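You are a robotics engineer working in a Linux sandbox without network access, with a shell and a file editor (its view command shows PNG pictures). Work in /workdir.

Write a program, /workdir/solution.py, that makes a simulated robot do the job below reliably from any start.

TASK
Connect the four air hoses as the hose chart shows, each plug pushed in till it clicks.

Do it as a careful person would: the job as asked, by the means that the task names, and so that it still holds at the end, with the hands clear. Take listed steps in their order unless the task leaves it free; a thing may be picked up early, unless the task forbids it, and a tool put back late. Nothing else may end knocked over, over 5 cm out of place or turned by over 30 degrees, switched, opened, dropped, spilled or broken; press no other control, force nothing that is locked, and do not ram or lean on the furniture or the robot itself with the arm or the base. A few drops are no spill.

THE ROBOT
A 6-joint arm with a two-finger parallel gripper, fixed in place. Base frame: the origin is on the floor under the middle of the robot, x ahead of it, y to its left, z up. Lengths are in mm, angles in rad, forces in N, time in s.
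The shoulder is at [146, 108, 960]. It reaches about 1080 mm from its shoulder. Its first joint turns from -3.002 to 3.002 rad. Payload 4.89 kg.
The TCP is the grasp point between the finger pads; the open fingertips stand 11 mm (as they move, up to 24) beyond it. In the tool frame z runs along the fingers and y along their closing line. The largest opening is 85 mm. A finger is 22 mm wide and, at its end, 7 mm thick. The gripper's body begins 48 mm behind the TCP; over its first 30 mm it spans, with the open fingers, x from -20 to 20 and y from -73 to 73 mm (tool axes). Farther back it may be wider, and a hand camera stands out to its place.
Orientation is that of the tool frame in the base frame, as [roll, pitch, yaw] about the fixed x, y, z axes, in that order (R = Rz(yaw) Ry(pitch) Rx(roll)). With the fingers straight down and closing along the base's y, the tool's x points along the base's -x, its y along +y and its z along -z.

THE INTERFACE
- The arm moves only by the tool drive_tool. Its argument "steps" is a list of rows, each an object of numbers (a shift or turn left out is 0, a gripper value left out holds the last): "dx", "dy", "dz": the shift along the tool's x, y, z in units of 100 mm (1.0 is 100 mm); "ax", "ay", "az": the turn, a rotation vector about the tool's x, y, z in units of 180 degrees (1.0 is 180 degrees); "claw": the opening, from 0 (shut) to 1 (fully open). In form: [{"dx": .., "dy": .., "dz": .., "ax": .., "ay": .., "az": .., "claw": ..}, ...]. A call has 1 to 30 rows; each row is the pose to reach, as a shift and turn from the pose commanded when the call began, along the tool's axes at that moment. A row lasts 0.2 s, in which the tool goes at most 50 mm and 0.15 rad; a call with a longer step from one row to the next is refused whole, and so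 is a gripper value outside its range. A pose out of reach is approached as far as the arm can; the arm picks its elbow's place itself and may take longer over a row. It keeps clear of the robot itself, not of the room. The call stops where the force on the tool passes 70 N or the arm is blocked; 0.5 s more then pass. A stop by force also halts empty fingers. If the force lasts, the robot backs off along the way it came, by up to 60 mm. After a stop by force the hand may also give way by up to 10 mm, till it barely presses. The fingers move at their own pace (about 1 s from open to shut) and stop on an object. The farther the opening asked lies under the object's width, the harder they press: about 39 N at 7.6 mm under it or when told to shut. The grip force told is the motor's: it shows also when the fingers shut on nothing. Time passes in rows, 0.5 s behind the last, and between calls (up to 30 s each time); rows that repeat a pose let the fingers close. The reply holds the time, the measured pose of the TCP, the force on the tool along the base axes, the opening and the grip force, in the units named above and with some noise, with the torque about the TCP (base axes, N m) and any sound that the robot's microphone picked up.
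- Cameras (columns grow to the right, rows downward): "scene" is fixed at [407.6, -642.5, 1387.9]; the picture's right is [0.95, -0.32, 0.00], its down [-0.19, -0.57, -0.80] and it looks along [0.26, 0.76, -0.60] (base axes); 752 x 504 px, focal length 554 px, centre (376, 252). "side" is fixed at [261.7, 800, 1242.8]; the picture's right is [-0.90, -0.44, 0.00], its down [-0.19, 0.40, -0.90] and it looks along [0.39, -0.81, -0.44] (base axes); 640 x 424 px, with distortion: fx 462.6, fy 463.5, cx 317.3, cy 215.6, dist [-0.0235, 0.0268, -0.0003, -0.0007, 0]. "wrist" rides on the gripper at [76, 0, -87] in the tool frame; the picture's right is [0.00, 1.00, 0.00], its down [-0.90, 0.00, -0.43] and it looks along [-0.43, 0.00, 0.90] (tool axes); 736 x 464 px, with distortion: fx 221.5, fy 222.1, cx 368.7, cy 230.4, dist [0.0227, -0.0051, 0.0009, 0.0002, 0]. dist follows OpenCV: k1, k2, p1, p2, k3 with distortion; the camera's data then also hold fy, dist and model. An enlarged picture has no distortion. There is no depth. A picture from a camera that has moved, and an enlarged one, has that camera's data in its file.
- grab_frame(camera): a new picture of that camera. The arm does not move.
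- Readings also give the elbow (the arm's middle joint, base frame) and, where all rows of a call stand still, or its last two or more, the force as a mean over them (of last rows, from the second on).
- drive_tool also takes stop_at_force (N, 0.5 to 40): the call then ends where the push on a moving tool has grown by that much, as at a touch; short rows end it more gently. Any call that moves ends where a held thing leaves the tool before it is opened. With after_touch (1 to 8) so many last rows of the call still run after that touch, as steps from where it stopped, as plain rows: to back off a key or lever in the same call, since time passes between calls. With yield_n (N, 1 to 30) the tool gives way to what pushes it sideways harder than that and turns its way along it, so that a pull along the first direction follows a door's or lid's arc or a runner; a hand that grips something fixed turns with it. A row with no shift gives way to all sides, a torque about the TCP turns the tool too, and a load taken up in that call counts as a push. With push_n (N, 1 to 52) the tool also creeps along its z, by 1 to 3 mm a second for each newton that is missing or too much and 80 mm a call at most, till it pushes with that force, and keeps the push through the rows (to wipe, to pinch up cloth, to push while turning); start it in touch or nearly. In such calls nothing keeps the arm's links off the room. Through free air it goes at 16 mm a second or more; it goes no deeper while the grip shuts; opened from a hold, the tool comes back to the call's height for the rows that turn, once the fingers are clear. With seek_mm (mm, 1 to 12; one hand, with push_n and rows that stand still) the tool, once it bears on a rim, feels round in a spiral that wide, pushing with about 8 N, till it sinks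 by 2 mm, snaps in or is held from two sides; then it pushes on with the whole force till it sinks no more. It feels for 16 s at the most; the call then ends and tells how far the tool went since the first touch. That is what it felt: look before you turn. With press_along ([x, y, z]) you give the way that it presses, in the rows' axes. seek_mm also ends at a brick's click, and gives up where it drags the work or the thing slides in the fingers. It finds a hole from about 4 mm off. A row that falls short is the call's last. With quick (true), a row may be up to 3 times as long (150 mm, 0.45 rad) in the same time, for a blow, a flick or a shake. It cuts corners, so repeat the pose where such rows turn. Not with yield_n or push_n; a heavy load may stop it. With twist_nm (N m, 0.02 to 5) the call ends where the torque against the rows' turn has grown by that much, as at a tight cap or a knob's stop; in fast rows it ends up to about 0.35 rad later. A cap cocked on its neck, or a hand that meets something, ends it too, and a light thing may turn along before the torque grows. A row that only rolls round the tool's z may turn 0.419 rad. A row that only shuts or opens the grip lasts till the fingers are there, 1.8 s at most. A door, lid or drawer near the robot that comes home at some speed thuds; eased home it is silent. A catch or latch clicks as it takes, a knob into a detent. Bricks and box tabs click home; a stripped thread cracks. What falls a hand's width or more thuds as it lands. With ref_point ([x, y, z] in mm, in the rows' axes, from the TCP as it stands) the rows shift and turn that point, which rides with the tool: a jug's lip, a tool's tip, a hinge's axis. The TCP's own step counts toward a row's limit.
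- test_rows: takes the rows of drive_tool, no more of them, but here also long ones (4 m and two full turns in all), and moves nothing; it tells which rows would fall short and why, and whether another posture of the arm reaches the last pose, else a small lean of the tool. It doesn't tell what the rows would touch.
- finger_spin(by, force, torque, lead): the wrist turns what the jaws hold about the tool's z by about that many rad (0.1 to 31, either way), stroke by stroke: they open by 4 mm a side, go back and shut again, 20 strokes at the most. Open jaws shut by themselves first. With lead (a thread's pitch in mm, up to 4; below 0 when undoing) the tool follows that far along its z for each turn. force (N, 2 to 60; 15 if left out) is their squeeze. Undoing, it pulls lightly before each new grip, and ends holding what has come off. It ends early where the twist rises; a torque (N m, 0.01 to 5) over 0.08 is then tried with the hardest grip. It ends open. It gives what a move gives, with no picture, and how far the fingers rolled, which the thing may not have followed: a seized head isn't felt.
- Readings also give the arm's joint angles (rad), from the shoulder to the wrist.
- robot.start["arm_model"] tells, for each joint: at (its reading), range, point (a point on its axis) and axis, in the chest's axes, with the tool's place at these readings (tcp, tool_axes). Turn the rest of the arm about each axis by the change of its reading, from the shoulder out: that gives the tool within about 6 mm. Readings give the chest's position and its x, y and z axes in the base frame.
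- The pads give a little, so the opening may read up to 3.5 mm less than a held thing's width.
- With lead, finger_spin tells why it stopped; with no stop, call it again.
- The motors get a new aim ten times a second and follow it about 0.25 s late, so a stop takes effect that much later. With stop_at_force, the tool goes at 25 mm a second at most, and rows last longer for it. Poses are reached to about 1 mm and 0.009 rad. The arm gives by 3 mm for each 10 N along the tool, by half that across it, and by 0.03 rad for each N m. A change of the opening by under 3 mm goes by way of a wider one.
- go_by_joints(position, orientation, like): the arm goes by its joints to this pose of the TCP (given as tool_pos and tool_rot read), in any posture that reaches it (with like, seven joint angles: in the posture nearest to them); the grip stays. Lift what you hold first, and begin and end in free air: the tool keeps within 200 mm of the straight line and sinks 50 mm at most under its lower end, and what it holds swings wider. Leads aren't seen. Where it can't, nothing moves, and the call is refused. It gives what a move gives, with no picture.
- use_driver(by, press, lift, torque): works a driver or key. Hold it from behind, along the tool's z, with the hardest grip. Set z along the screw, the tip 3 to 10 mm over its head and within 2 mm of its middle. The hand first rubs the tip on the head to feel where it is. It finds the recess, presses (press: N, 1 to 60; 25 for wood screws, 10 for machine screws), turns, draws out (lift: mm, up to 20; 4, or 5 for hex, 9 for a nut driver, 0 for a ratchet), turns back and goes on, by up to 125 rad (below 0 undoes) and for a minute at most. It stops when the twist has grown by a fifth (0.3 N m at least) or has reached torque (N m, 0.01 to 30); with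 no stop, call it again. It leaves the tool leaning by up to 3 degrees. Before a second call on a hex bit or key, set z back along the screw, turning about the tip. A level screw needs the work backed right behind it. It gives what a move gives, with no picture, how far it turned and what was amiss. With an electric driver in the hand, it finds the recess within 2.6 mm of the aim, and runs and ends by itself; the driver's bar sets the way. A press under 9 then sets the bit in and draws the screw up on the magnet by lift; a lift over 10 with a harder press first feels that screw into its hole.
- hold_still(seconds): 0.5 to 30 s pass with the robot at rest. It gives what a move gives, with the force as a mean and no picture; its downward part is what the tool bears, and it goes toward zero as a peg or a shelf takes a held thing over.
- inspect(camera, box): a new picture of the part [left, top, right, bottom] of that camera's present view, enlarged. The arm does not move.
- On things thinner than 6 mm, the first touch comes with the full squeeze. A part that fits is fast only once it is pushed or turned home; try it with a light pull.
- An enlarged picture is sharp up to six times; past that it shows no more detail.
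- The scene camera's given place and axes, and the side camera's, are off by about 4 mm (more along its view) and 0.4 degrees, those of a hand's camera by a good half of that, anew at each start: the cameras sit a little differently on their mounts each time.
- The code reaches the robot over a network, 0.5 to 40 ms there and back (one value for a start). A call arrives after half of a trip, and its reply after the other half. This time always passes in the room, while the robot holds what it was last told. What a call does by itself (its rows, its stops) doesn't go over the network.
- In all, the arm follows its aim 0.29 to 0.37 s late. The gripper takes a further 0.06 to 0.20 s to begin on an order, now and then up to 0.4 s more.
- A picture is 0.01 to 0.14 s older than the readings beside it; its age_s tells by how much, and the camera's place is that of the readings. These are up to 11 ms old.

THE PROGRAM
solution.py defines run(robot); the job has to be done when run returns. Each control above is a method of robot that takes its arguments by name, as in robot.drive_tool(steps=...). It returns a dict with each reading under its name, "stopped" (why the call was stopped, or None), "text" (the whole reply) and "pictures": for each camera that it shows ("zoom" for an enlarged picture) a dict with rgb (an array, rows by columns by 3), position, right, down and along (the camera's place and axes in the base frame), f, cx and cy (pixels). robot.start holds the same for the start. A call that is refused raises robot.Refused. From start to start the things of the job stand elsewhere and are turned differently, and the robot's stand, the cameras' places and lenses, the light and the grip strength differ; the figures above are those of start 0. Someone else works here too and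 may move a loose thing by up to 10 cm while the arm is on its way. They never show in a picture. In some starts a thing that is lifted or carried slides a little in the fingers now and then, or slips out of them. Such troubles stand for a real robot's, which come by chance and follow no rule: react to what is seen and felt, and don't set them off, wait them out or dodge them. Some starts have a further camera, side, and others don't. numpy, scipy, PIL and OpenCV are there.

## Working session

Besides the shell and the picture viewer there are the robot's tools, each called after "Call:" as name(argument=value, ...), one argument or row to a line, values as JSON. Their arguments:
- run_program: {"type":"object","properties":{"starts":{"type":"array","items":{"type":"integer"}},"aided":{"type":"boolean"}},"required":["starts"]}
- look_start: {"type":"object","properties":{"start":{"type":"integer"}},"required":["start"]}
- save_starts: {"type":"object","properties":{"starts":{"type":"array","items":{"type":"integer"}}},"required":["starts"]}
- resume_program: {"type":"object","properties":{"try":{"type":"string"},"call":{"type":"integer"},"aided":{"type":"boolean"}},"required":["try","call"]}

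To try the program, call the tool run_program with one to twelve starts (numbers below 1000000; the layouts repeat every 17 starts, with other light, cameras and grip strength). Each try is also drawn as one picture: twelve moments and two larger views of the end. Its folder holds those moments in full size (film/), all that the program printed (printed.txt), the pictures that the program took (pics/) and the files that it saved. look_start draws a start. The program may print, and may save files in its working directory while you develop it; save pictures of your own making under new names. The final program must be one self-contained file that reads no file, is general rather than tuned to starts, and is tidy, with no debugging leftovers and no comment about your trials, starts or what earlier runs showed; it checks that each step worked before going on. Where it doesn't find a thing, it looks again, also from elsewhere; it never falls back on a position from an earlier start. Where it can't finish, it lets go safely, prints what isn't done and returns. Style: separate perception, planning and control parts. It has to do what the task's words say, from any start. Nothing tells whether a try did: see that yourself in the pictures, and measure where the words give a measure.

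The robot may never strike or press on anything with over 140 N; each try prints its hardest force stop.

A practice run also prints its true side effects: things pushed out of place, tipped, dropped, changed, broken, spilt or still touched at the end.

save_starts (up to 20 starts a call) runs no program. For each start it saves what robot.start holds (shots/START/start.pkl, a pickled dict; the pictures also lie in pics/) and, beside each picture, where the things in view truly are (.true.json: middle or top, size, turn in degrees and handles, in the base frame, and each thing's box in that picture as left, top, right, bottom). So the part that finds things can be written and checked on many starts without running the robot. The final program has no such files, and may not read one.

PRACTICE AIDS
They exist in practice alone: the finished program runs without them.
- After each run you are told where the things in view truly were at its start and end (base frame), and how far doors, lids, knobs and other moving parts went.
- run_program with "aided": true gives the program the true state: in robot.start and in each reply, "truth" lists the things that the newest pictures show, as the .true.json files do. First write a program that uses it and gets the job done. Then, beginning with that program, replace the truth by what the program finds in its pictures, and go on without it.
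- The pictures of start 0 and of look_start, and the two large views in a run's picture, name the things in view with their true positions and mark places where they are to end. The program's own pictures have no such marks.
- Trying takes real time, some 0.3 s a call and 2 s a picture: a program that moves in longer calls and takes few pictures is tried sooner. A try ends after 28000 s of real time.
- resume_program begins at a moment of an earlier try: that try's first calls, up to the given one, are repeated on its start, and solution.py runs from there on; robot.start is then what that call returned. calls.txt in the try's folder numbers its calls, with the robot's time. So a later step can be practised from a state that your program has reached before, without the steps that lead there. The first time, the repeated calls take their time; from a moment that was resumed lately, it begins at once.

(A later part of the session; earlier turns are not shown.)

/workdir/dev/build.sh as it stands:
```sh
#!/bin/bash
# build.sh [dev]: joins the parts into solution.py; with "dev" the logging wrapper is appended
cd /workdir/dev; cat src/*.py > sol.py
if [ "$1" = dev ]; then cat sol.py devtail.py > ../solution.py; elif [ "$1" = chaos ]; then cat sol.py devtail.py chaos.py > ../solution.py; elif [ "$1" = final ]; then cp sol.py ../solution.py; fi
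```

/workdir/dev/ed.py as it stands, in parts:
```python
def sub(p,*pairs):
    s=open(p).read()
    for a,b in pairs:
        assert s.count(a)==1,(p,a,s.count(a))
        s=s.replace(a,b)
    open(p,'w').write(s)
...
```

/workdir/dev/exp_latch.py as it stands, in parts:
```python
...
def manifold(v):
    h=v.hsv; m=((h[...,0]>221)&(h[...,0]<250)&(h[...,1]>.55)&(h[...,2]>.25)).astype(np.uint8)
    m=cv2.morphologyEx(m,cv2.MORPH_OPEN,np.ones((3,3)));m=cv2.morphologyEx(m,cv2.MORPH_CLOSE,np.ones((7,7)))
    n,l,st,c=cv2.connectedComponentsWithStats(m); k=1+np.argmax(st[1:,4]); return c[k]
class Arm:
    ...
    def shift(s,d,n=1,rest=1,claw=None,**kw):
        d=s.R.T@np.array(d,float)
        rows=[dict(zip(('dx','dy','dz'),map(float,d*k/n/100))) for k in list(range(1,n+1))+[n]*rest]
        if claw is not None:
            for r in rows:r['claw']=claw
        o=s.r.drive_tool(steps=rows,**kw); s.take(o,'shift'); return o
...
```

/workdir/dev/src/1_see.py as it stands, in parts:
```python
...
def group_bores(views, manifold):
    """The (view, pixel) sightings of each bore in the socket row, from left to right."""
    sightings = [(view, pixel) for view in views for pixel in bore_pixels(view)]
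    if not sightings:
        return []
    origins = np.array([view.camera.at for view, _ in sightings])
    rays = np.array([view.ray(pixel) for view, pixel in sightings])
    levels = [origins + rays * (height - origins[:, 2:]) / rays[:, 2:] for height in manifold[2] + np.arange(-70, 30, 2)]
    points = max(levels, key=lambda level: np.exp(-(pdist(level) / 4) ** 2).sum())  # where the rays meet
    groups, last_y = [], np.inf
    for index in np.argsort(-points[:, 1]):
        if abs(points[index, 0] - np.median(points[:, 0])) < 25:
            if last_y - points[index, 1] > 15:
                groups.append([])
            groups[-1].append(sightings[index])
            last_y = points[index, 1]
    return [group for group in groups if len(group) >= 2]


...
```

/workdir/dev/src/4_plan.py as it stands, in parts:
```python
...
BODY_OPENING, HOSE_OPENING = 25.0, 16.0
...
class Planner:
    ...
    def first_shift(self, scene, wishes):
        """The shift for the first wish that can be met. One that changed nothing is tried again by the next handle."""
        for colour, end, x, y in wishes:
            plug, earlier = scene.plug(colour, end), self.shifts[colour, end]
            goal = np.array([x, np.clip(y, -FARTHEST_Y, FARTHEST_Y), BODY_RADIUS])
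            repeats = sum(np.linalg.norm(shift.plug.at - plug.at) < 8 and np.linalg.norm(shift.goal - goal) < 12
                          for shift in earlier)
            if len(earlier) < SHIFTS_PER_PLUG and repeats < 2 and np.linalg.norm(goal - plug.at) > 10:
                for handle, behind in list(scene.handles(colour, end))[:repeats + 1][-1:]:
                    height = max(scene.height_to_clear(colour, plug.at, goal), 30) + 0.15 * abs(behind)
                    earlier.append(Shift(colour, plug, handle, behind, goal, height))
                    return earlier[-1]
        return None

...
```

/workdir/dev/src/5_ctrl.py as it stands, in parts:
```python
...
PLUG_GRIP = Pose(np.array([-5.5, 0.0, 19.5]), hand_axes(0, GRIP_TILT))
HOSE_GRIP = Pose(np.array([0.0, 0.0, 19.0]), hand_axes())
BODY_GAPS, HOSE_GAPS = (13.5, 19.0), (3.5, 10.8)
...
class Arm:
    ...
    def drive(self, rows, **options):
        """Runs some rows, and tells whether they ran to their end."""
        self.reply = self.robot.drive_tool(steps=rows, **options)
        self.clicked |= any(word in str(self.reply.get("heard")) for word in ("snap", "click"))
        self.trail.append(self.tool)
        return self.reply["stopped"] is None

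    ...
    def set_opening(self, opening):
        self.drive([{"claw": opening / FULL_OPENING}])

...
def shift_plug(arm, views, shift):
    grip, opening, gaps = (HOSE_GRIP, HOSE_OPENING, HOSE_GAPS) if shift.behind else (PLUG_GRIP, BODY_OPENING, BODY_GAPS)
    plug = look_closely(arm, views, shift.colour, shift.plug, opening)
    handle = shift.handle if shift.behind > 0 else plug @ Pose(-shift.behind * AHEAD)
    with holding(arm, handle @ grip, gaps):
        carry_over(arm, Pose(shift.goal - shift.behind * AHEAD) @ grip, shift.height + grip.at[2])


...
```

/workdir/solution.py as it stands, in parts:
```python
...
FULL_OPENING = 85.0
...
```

Call:
run_program(
  starts=[64,62,47,28,71,58,51,21,19,22],
  aided=true,
)

```text
start 64: the program ran to its end; ended at 1070 s after 606 calls; force stops 0; side effects: none; picture: runs/016_start64/film.png
truly, at the start (base frame, mm): blue air hose middle [575.0, 458.0, 744.0]; blue hose plug middle [679.0, 534.0, 748.0], turned -81.0 degrees; blue hose plug middle [697.0, 415.0, 748.0], turned -81.0 degrees; yellow air hose middle [592.0, 244.0, 746.0]; yellow hose plug middle [675.0, 352.0, 748.0], turned -65.0 degrees; yellow hose plug middle [722.0, 217.0, 748.0], turned -74.0 degrees; red air hose middle [589.0, 235.0, 744.0]; red hose plug middle [713.0, 259.0, 748.0], turned -106.0 degrees; red hose plug middle [686.0, 157.0, 748.0], turned -101.0 degrees; green air hose middle [539.0, -13.0, 744.0]; green hose plug middle [668.0, -20.0, 748.0], turned -121.0 degrees; green hose plug middle [607.0, -123.0, 748.0], turned -121.0 degrees
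truly, at the end (base frame, mm): blue air hose middle [696.0, 397.0, 771.0]; blue hose plug middle [798.0, 515.0, 785.0], turned -89.0 degrees; blue hose plug middle [798.0, 281.0, 785.0], turned -90.0 degrees; yellow air hose middle [689.0, 315.0, 766.0]; yellow hose plug middle [798.0, 400.0, 784.0], turned -90.0 degrees; yellow hose plug middle [798.0, 230.0, 785.0], turned -90.0 degrees; red air hose middle [689.0, 96.0, 767.0]; red hose plug middle [798.0, 180.0, 785.0], turned -90.0 degrees; red hose plug middle [798.0, 10.0, 785.0], turned -90.0 degrees; green air hose middle [696.0, 13.0, 772.0]; green hose plug middle [798.0, 130.0, 785.0], turned -89.0 degrees; green hose plug middle [798.0, -104.0, 785.0], turned -90.0 degrees
All four hoses are connected.
b420 b321 (MOVE r-100) y225 yh105(DROP)!isootf r-160 r-40 g-385 g-265(DROP)!isootf [3](DROP)!isootf [3]* y135 [4]* r-135 [2]* (MOVE r-99) [0]* [1](HALF) 6.4* [5]* [7]* [6]* | -1.1 -0.1 -1.0 -1.1 -1.0 -1.0 -1.1 -1.1 t=1379

start 62: the program ran to its end; ended at 1364 s after 768 calls; force stops 0; side effects: none; picture: runs/016_start62/film.png
truly, at the start (base frame, mm): blue air hose middle [675.0, 442.0, 744.0]; blue hose plug middle [804.0, 439.0, 748.0], turned -119.0 degrees; blue hose plug middle [745.0, 334.0, 748.0], turned -119.0 degrees; yellow air hose middle [647.0, 132.0, 746.0]; yellow hose plug middle [748.0, 219.0, 748.0], turned -74.0 degrees; yellow hose plug middle [764.0, 109.0, 748.0], turned -71.0 degrees; red air hose middle [655.0, 13.0, 746.0]; red hose plug middle [773.0, 55.0, 749.0], turned -100.0 degrees; red hose plug middle [764.0, -60.0, 748.0], turned -97.0 degrees; green air hose middle [604.0, -263.0, 744.0]; green hose plug middle [657.0, -146.0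, 748.0], turned -52.0 degrees; green hose plug middle [731.0, -241.0, 748.0], turned -52.0 degrees; gold heel piece middle [528.0, -603.0, 754.0], turned -90.0 degrees
truly, at the end (base frame, mm): blue air hose middle [746.0, 248.0, 772.0]; blue hose plug middle [848.0, 364.0, 785.0], turned -89.0 degrees; blue hose plug middle [848.0, 131.0, 785.0], turned -91.0 degrees; yellow air hose middle [739.0, 165.0, 766.0]; yellow hose plug middle [848.0, 250.0, 785.0], turned -90.0 degrees; yellow hose plug middle [848.0, 80.0, 785.0], turned -90.0 degrees; red air hose middle [739.0, -55.0, 767.0]; red hose plug middle [848.0, 30.0, 785.0], turned -90.0 degrees; red hose plug middle [848.0, -140.0, 785.0], turned -90.0 degrees; green air hose middle [746.0, -138.0, 772.0]; green hose plug middle [848.0, -21.0, 785.0], turned -89.0 degrees; green hose plug middle [848.0, -255.0, 785.0], turned -91.0 degrees
All four hoses are connected.
r104 b455 b335 y266 yh155 (MOVE g-297) g-340 g-220 r-40 g-385 g-265(DROP)!isootf (MOVE r-114) g-265 [3](HALF) 10.2 y135 [4]* r-135 [2]* [0](DROP)!isootf [0]* [1]* [5](DROP)!isootf g-265 [5]~* [7]* [6]* | -0.4 -0.4 -0.7 4.5 -0.9 -0.7 -1.0 -1.0* | -0.1 -0.1 -0.6 -0.1 -0.7 -0.8 -1.2 -1.4 t=1634

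start 47: the program ran to its end; ended at 1140 s after 649 calls; force stops 0; side effects: none; picture: runs/016_start47/film.png
truly, at the start (base frame, mm): blue air hose middle [575.0, 457.0, 744.0]; blue hose plug middle [679.0, 533.0, 748.0], turned -82.0 degrees; blue hose plug middle [697.0, 415.0, 748.0], turned -81.0 degrees; yellow air hose middle [592.0, 244.0, 746.0]; yellow hose plug middle [675.0, 352.0, 748.0], turned -65.0 degrees; yellow hose plug middle [722.0, 217.0, 748.0], turned -74.0 degrees; red air hose middle [589.0, 235.0, 744.0]; red hose plug middle [713.0, 258.0, 748.0], turned -106.0 degrees; red hose plug middle [686.0, 156.0, 748.0], turned -101.0 degrees; green air hose middle [539.0, -13.0, 744.0]; green hose plug middle [668.0, -20.0, 748.0], turned -121.0 degrees; green hose plug middle [607.0, -123.0, 748.0], turned -121.0 degrees
truly, at the end (base frame, mm): blue air hose middle [696.0, 399.0, 772.0]; blue hose plug middle [798.0, 515.0, 785.0], turned -89.0 degrees; blue hose plug middle [798.0, 281.0, 785.0], turned -91.0 degrees; yellow air hose middle [689.0, 315.0, 768.0]; yellow hose plug middle [798.0, 400.0, 785.0], turned -90.0 degrees; yellow hose plug middle [798.0, 230.0, 785.0], turned -90.0 degrees; red air hose middle [689.0, 95.0, 767.0]; red hose plug middle [798.0, 180.0, 785.0], turned -90.0 degrees; red hose plug middle [798.0, 10.0, 785.0], turned -90.0 degrees; green air hose middle [696.0, 12.0, 772.0]; green hose plug middle [798.0, 130.0, 785.0], turned -89.0 degrees; green hose plug middle [798.0, -105.0, 785.0], turned -91.0 degrees
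All four hoses are connected.
b420(DROP)!isootf (MOVE b298)(DROP)!isootf b420 b321 y222(DROP)!isootf y222 yh141 r-158 r-40 g-385 g-265 [3]* (MOVE r-206) y135 [4]* r-135 r-135 [2]* [0](HALF) 4.4* [1]* [5]* [7]* [6]* | -0.1 -0.4 -0.2 -0.5 -0.3 -0.5 -0.8 -1.1 t=1485

start 28: the program ran to its end; ended at 1120 s after 641 calls; force stops 0; side effects: none; picture: runs/016_start28/film.png
truly, at the start (base frame, mm): blue air hose middle [675.0, 442.0, 744.0]; blue hose plug middle [804.0, 439.0, 748.0], turned -119.0 degrees; blue hose plug middle [745.0, 334.0, 748.0], turned -119.0 degrees; yellow air hose middle [647.0, 132.0, 746.0]; yellow hose plug middle [748.0, 219.0, 748.0], turned -74.0 degrees; yellow hose plug middle [764.0, 109.0, 748.0], turned -71.0 degrees; red air hose middle [655.0, 13.0, 746.0]; red hose plug middle [773.0, 55.0, 749.0], turned -100.0 degrees; red hose plug middle [764.0, -60.0, 748.0], turned -97.0 degrees; green air hose middle [604.0, -263.0, 744.0]; green hose plug middle [657.0, -146.0, 748.0], turned -52.0 degrees; green hose plug middle [731.0, -241.0, 748.0], turned -52.0 degrees; gold heel piece middle [528.0, -603.0, 754.0], turned -90.0 degrees
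truly, at the end (base frame, mm): blue air hose middle [746.0, 248.0, 771.0]; blue hose plug middle [848.0, 365.0, 784.0], turned -89.0 degrees; blue hose plug middle [848.0, 130.0, 785.0], turned -91.0 degrees; yellow air hose middle [739.0, 165.0, 766.0]; yellow hose plug middle [848.0, 250.0, 785.0], turned -90.0 degrees; yellow hose plug middle [848.0, 80.0, 785.0], turned -90.0 degrees; red air hose middle [739.0, -55.0, 766.0]; red hose plug middle [848.0, 30.0, 785.0], turned -90.0 degrees; red hose plug middle [848.0, -140.0, 785.0], turned -90.0 degrees; green air hose middle [746.0, -137.0, 772.0]; green hose plug middle [848.0, -20.0, 785.0], turned -89.0 degrees; green hose plug middle [848.0, -255.0, 785.0], turned -90.0 degrees
All four hoses are connected.
r103(DROP)!isootf rh105 b453 b333(DROP)!isootf y266(DROP)!isootf (MOVE y264) g-340 y153 g-220 r-40 g-385 g-265 (MOVE g-194) g-265 [3]* y135 [4]* [2]* [0](HALF) 6.3* [1]* [5]* [7]* [6]* | 0.4 -0.2 0.1 0.2 -0.1 -0.0 -0.2 -0.5 t=1453

start 71: the program ran to its end; ended at 1125 s after 652 calls; force stops 0; side effects: none; picture: runs/016_start71/film.png
truly, at the start (base frame, mm): blue air hose middle [538.0, 379.0, 744.0]; blue hose plug middle [663.0, 411.0, 748.0], turned -104.0 degrees; blue hose plug middle [635.0, 294.0, 748.0], turned -104.0 degrees; yellow air hose middle [605.0, 135.0, 746.0]; yellow hose plug middle [725.0, 141.0, 748.0], turned -120.0 degrees; yellow hose plug middle [691.0, 31.0, 749.0], turned -116.0 degrees; red air hose middle [597.0, 26.0, 746.0]; red hose plug middle [717.0, 85.0, 748.0], turned -90.0 degrees; red hose plug middle [703.0, -28.0, 750.0], turned -84.0 degrees; green air hose middle [539.0, -89.0, 747.0]; green hose plug middle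 [665.0, -101.0, 749.0], turned -124.0 degrees; green hose plug middle [605.0, -198.0, 748.0], turned -119.0 degrees
truly, at the end (base frame, mm): blue air hose middle [696.0, 298.0, 772.0]; blue hose plug middle [798.0, 415.0, 785.0], turned -89.0 degrees; blue hose plug middle [798.0, 181.0, 785.0], turned -91.0 degrees; yellow air hose middle [689.0, 215.0, 767.0]; yellow hose plug middle [798.0, 300.0, 785.0], turned -90.0 degrees; yellow hose plug middle [798.0, 130.0, 785.0], turned -90.0 degrees; red air hose middle [689.0, -5.0, 767.0]; red hose plug middle [798.0, 80.0, 785.0], turned -90.0 degrees; red hose plug middle [798.0, -90.0, 785.0], turned -90.0 degrees; green air hose middle [696.0, -87.0, 772.0]; green hose plug middle [798.0, 30.0, 785.0], turned -89.0 degrees; green hose plug middle [798.0, -204.0, 785.0], turned -91.0 degrees
All four hoses are connected.
r-257(DROP)!isootf rh-254(DROP)!isootf b215 y120 (MOVE r-310) y43 g-426 g-365 b385(DROP)!isootf b265 [3]~(HALF) 4.3* rh-40 [4]* (MOVE g-337) r-135 r-135 rh-135 [2]~* [0]* [1]* [5]* [7]* [6]* | -0.4 -0.3 0.0 -0.4 -0.0 -0.5 -0.3 -0.3 t=1447

start 58: the program ran to its end; ended at 1067 s after 627 calls; force stops 0; side effects: none; picture: runs/016_start58/film.png
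truly, at the start (base frame, mm): blue air hose middle [601.0, 335.0, 744.0]; blue hose plug middle [729.0, 321.0, 748.0], turned -124.0 degrees; blue hose plug middle [662.0, 221.0, 748.0], turned -124.0 degrees; yellow air hose middle [608.0, 16.0, 749.0]; yellow hose plug middle [677.0, 129.0, 749.0], turned -57.0 degrees; yellow hose plug middle [741.0, 9.0, 749.0], turned -68.0 degrees; red air hose middle [598.0, 19.0, 744.0]; red hose plug middle [719.0, 71.0, 748.0], turned -92.0 degrees; red hose plug middle [704.0, -42.0, 748.0], turned -89.0 degrees; green air hose middle [589.0, -136.0, 744.0]; green hose plug middle [710.0, -92.0, 748.0], turned -98.0 degrees; green hose plug middle [694.0, -211.0, 748.0], turned -98.0 degrees; gold heel piece middle [478.0, -553.0, 754.0], turned -90.0 degrees
truly, at the end (base frame, mm): blue air hose middle [696.0, 297.0, 771.0]; blue hose plug middle [798.0, 415.0, 785.0], turned -89.0 degrees; blue hose plug middle [798.0, 181.0, 785.0], turned -91.0 degrees; yellow air hose middle [689.0, 215.0, 765.0]; yellow hose plug middle [797.0, 300.0, 784.0], turned -90.0 degrees; yellow hose plug middle [798.0, 130.0, 785.0], turned -90.0 degrees; red air hose middle [689.0, -5.0, 767.0]; red hose plug middle [798.0, 80.0, 785.0], turned -90.0 degrees; red hose plug middle [798.0, -90.0, 785.0], turned -90.0 degrees; green air hose middle [696.0, -88.0, 772.0]; green hose plug middle [798.0, 30.0, 785.0], turned -88.0 degrees; green hose plug middle [798.0, -204.0, 785.0], turned -91.0 degrees
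All four hoses are connected.
b325 b203 y113 (MOVE g-363) yh23 b385 b265(DROP)!isootf y160 y40 g-265 [3]* (MOVE g-339) y135(DROP)!isootf [4](DROP)!isootf [4]* r-135 [2]* [0]* [1](HALF) 7.6* [5]~* [7]* [6]* | -0.2 0.4 -0.5 -0.5 -0.4 -0.3 -0.3 -0.4 t=1403

start 51: the program ran to its end; ended at 1055 s after 604 calls; force stops 0; side effects: none; picture: runs/016_start51/film.png
truly, at the start (base frame, mm): blue air hose middle [500.0, 274.0, 744.0]; blue hose plug middle [571.0, 382.0, 748.0], turned -61.0 degrees; blue hose plug middle [629.0, 277.0, 748.0], turned -61.0 degrees; yellow air hose middle [552.0, 85.0, 746.0]; yellow hose plug middle [675.0, 84.0, 748.0], turned -120.0 degrees; yellow hose plug middle [637.0, -8.0, 749.0], turned -111.0 degrees; red air hose middle [571.0, -29.0, 744.0]; red hose plug middle [687.0, 23.0, 748.0], turned -94.0 degrees; red hose plug middle [683.0, -97.0, 748.0], turned -94.0 degrees; green air hose middle [493.0, -182.0, 744.0]; green hose plug middle [613.0, -136.0, 748.0], turned -97.0 degrees; green hose plug middle [599.0, -256.0, 748.0], turned -97.0 degrees
truly, at the end (base frame, mm): blue air hose middle [646.0, 248.0, 772.0]; blue hose plug middle [748.0, 365.0, 785.0], turned -89.0 degrees; blue hose plug middle [748.0, 131.0, 785.0], turned -91.0 degrees; yellow air hose middle [639.0, 165.0, 766.0]; yellow hose plug middle [748.0, 250.0, 785.0], turned -89.0 degrees; yellow hose plug middle [748.0, 80.0, 784.0], turned -90.0 degrees; red air hose middle [638.0, -55.0, 768.0]; red hose plug middle [748.0, 30.0, 785.0], turned -90.0 degrees; red hose plug middle [748.0, -140.0, 785.0], turned -90.0 degrees; green air hose middle [646.0, -137.0, 772.0]; green hose plug middle [748.0,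 -20.0, 785.0], turned -89.0 degrees; green hose plug middle [748.0, -254.0, 785.0], turned -91.0 degrees
All four hoses are connected.
y146(DROP)!isootf y148 yh29 (MOVE r-30) (MOVE g-244) b385 b265 g-385 g-265 [3](DROP)!isootf [3](HALF) 7.3* [4](DROP)!isootf rh-40 [4]* r-135 [2]* [0]* [1]* [5]* [7]* [6]~* | -0.3 -0.4 -0.4 0.3 -0.5 -0.5 -0.4 -0.6 t=1389

start 21: the program ran to its end; ended at 1043 s after 583 calls; force stops 0; side effects: none; picture: runs/016_start21/film.png
truly, at the start (base frame, mm): blue air hose middle [525.0, 383.0, 744.0]; blue hose plug middle [649.0, 418.0, 748.0], turned -102.0 degrees; blue hose plug middle [625.0, 301.0, 748.0], turned -102.0 degrees; yellow air hose middle [505.0, 172.0, 746.0]; yellow hose plug middle [641.0, 180.0, 748.0], turned -113.0 degrees; yellow hose plug middle [565.0, 50.0, 749.0], turned -128.0 degrees; red air hose middle [563.0, 76.0, 744.0]; red hose plug middle [685.0, 110.0, 748.0], turned -103.0 degrees; red hose plug middle [663.0, -8.0, 748.0], turned -103.0 degrees; green air hose middle [538.0, -269.0, 744.0]; green hose plug middle [646.0, -199.0, 748.0], turned -85.0 degrees; green hose plug middle [657.0, -319.0, 748.0], turned -85.0 degrees
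truly, at the end (base frame, mm): blue air hose middle [646.0, 249.0, 772.0]; blue hose plug middle [748.0, 365.0, 785.0], turned -90.0 degrees; blue hose plug middle [748.0, 131.0, 785.0], turned -91.0 degrees; yellow air hose middle [639.0, 165.0, 767.0]; yellow hose plug middle [748.0, 250.0, 785.0], turned -90.0 degrees; yellow hose plug middle [748.0, 80.0, 785.0], turned -90.0 degrees; red air hose middle [639.0, -55.0, 767.0]; red hose plug middle [748.0, 30.0, 785.0], turned -90.0 degrees; red hose plug middle [748.0, -140.0, 785.0], turned -90.0 degrees; green air hose middle [646.0, -137.0, 772.0]; green hose plug middle [748.0, -20.0, 785.0], turned -89.0 degrees; green hose plug middle [748.0, -255.0, 785.0], turned -91.0 degrees
All four hoses are connected.
b435 b315 y204 (MOVE y46) y252 y135 r-156(DROP)!isootf (MOVE y236) r-40(DROP)!isootf r-40 [3]* y135 [4]* r-135 [2]* [0]* [1](DROP)!isootf [1]* [5]* [7]* [6]* | -0.6 -0.4 -0.4 -0.5 -0.4 -0.6 -0.4 -0.7 t=1355

start 19: the program ran to its end; ended at 931 s after 536 calls; force stops 0; side effects: none; picture: runs/016_start19/film.png
truly, at the start (base frame, mm): blue air hose middle [424.0, 403.0, 746.0]; blue hose plug middle [541.0, 461.0, 748.0], turned -91.0 degrees; blue hose plug middle [535.0, 326.0, 749.0], turned -99.0 degrees; yellow air hose middle [502.0, 334.0, 744.0]; yellow hose plug middle [617.0, 392.0, 748.0], turned -92.0 degrees; yellow hose plug middle [614.0, 272.0, 748.0], turned -90.0 degrees; red air hose middle [477.0, 82.0, 744.0]; red hose plug middle [537.0, 196.0, 748.0], turned -56.0 degrees; red hose plug middle [605.0, 97.0, 748.0], turned -56.0 degrees; green air hose middle [499.0, -62.0, 744.0]; green hose plug middle [624.0, -34.0, 748.0], turned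 -105.0 degrees; green hose plug middle [593.0, -150.0, 748.0], turned -105.0 degrees
truly, at the end (base frame, mm): blue air hose middle [596.0, 398.0, 772.0]; blue hose plug middle [698.0, 515.0, 785.0], turned -89.0 degrees; blue hose plug middle [698.0, 281.0, 785.0], turned -92.0 degrees; yellow air hose middle [589.0, 315.0, 766.0]; yellow hose plug middle [698.0, 400.0, 785.0], turned -90.0 degrees; yellow hose plug middle [698.0, 230.0, 785.0], turned -90.0 degrees; red air hose middle [589.0, 95.0, 768.0]; red hose plug middle [698.0, 180.0, 785.0], turned -90.0 degrees; red hose plug middle [698.0, 10.0, 785.0], turned -90.0 degrees; green air hose middle [596.0, 12.0, 772.0]; green hose plug middle [698.0, 130.0, 785.0], turned -89.0 degrees; green hose plug middle [698.0, -105.0, 785.0], turned -91.0 degrees
All four hoses are connected.
b331 b241 b385 b265 r-160(DROP)!isootf r-40 g-265 [3](HALF) 5.8* y135 (MOVE b436)(DROP)!isootf [4]* r-135 [2]* [0]* [1]* [5]* [7]* [6]* | -0.4 -0.3 0.1 -0.1 -0.7 -0.3 -0.6 -0.5 t=1209

start 22: the program ran to its end; ended at 1348 s after 757 calls; force stops 0; side effects: none; picture: runs/016_start22/film.png
truly, at the start (base frame, mm): blue air hose middle [565.0, 357.0, 742.0]; blue hose plug middle [686.0, 404.0, 748.0], turned -96.0 degrees; blue hose plug middle [672.0, 287.0, 749.0], turned -96.0 degrees; yellow air hose middle [666.0, 243.0, 744.0]; yellow hose plug middle [765.0, 325.0, 748.0], turned -78.0 degrees; yellow hose plug middle [790.0, 208.0, 748.0], turned -78.0 degrees; red air hose middle [636.0, 35.0, 744.0]; red hose plug middle [703.0, 145.0, 748.0], turned -59.0 degrees; red hose plug middle [765.0, 41.0, 748.0], turned -59.0 degrees; green air hose middle [635.0, -128.0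, 744.0]; green hose plug middle [726.0, -37.0, 748.0], turned -73.0 degrees; green hose plug middle [762.0, -152.0, 748.0], turned -73.0 degrees
truly, at the end (base frame, mm): blue air hose middle [746.0, 348.0, 772.0]; blue hose plug middle [848.0, 465.0, 785.0], turned -89.0 degrees; blue hose plug middle [848.0, 231.0, 785.0], turned -91.0 degrees; yellow air hose middle [739.0, 265.0, 767.0]; yellow hose plug middle [848.0, 350.0, 785.0], turned -90.0 degrees; yellow hose plug middle [848.0, 180.0, 785.0], turned -90.0 degrees; red air hose middle [739.0, 45.0, 767.0]; red hose plug middle [848.0, 130.0, 785.0], turned -90.0 degrees; red hose plug middle [848.0, -40.0, 785.0], turned -90.0 degrees; green air hose middle [746.0, -37.0, 772.0]; green hose plug middle [848.0, 79.0, 785.0], turned -89.0 degrees; green hose plug middle [848.0, -155.0, 785.0], turned -91.0 degrees
All four hoses are connected.
(MOVE b276) b322 b221 b385 b265 g-220(DROP)!isootf (MOVE b326) gh-220 r-160 r-40 g-385 g-265 [3]* y135 [4]* r-135 [2](DROP)!isootf b246 b385 b265 [2](DROP)!isootf bh265 [2]* [0]* [1]* [5]* [7]* [6]* | -1.1 -0.6 -0.5 -0.5 -0.4 -0.6 -0.8 -1.0 t=1629
```

View /workdir/runs/016_start22/film.png

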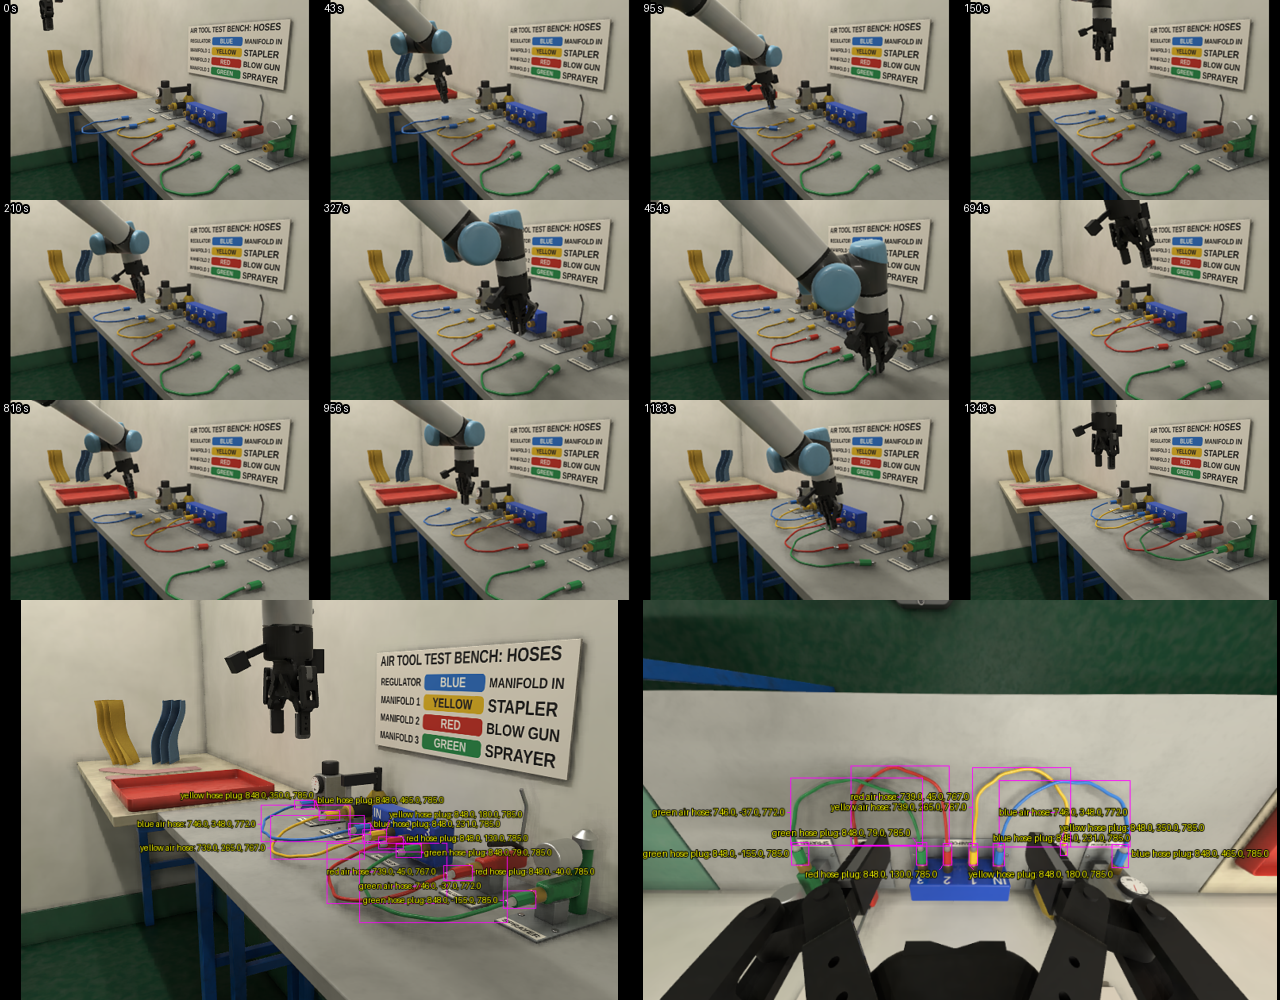

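```bash
cd /workdir; ls; ls runs/016_start22 runs/016_start22/pics | head -30; ls dev; ls shots | head -50; nproc
```

```text
dev
pics
runs
shots
solution.py
start0
runs/016_start22:
calib.pkl
calls.txt
film
film.png
log.txt
pics
printed.txt
rec.json
solution.py

runs/016_start22/pics:
000_scene.json
000_scene.png
000_side.json
000_side.png
000_wrist.json
000_wrist.png
002_zoom.json
002_zoom.png
005_zoom.json
005_zoom.png
007_zoom.json
007_zoom.png
009_zoom.json
009_zoom.png
012_zoom.json
012_zoom.png
014_zoom.json
014_zoom.png
audit.py
base0.py
base1.py
build.sh
cam.py
chaos.py
col.py
data.py
devtail.py
ed.py
exp_latch.py
inh.py
lay.py
m_scene0.jpg
m_scene1.jpg
m_scene2.jpg
m_wrist0.jpg
m_wrist1.jpg
m_wrist2.jpg
mont.py
mos.py
pick.py
s.jpg
s2.jpg
sheet.py
sol.py
src
t2.py
t_cal.py
t_cal2.py
t_fit.py
t_plan.py
t_rough.py
t_scan.py
t_scan2.py
t_sock.py
tops.py
tr.py
tr2.py
0
1
10
1000
1001
1002
11
12
123456
13
14
15
16
17
18
19
2
20
3
34
4
5
50003
50004
50005
51
6
7
777777
777778
8
9
900000
900001
900002
2
```

```bash
cd /workdir/dev && cat ed.py; python -m pyflakes sol.py 2>&1 | head; awk 'length>118 {print FILENAME": "FNR": "length}' src/*.py; python - <<'E'
import ast,re
s=open('sol.py').read(); t=ast.parse(s)
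names=set()
for n in ast.walk(t):
    if isinstance(n,(ast.FunctionDef,ast.ClassDef)): names.add(n.name)
for n in t.body:
    if isinstance(n,ast.Assign):
        for x in ast.walk(n.targets[0]):
            if isinstance(x,ast.Name): names.add(x.id)
    if isinstance(n,(ast.Import,ast.ImportFrom)):
        for a in n.names: names.add(a.asname or a.name)
print([n for n in names if len(re.findall(r'\b'+re.escape(n)+r'\b',s))<2])
E
```

```text
def sub(p,*pairs):
    s=open(p).read()
    for a,b in pairs:
        assert s.count(a)==1,(p,a,s.count(a))
        s=s.replace(a,b)
    open(p,'w').write(s)
def between(p,a,b,new):
    s=open(p).read(); i=s.index(a); j=s.index(b,i) if b else len(s); open(p,'w').write(s[:i]+new+s[j:])
python3.13: No module named pyflakes
src/1_see.py: 105: 121
src/4_plan.py: 141: 119
src/5_ctrl.py: 233: 120
['__matmul__']
```

```bash
cd /workdir/dev && python - <<'E'
from ed import *
sub('src/1_see.py',("""    levels = [origins + rays * (height - origins[:, 2:]) / rays[:, 2:] for height in manifold[2] + np.arange(-70, 30, 2)]
""","""    heights = manifold[2] + np.arange(-70, 30, 2)
    levels = [origins + rays * (height - origins[:, 2:]) / rays[:, 2:] for height in heights]
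"""))
sub('src/4_plan.py',('''"""The shift for the first wish that can be met. One that changed nothing is tried again by the next handle."""''',
 '''"""The shift for the first wish that can be met. One that changed nothing is repeated by the next handle."""'''))
sub('src/5_ctrl.py',("""    grip, opening, gaps = (HOSE_GRIP, HOSE_OPENING, HOSE_GAPS) if shift.behind else (PLUG_GRIP, BODY_OPENING, BODY_GAPS)
""","""    if shift.behind:
        grip, opening, gaps = HOSE_GRIP, HOSE_OPENING, HOSE_GAPS
    else:
        grip, opening, gaps = PLUG_GRIP, BODY_OPENING, BODY_GAPS
"""),
("""        self.drive([{"claw": opening / FULL_OPENING}])""","""        self.drive([{"claw": min(opening / FULL_OPENING, 1.0)}])"""))
E
./build.sh final; cd ..; python -c "import solution" && wc -l solution.py && grep -n "truth\|open(\|pickle\|import os" solution.py; md5sum solution.py; rm -rf __pycache__
```

```text
1184 solution.py
c7083c41bbdd536dffe7c068f4e0776a  solution.py
```

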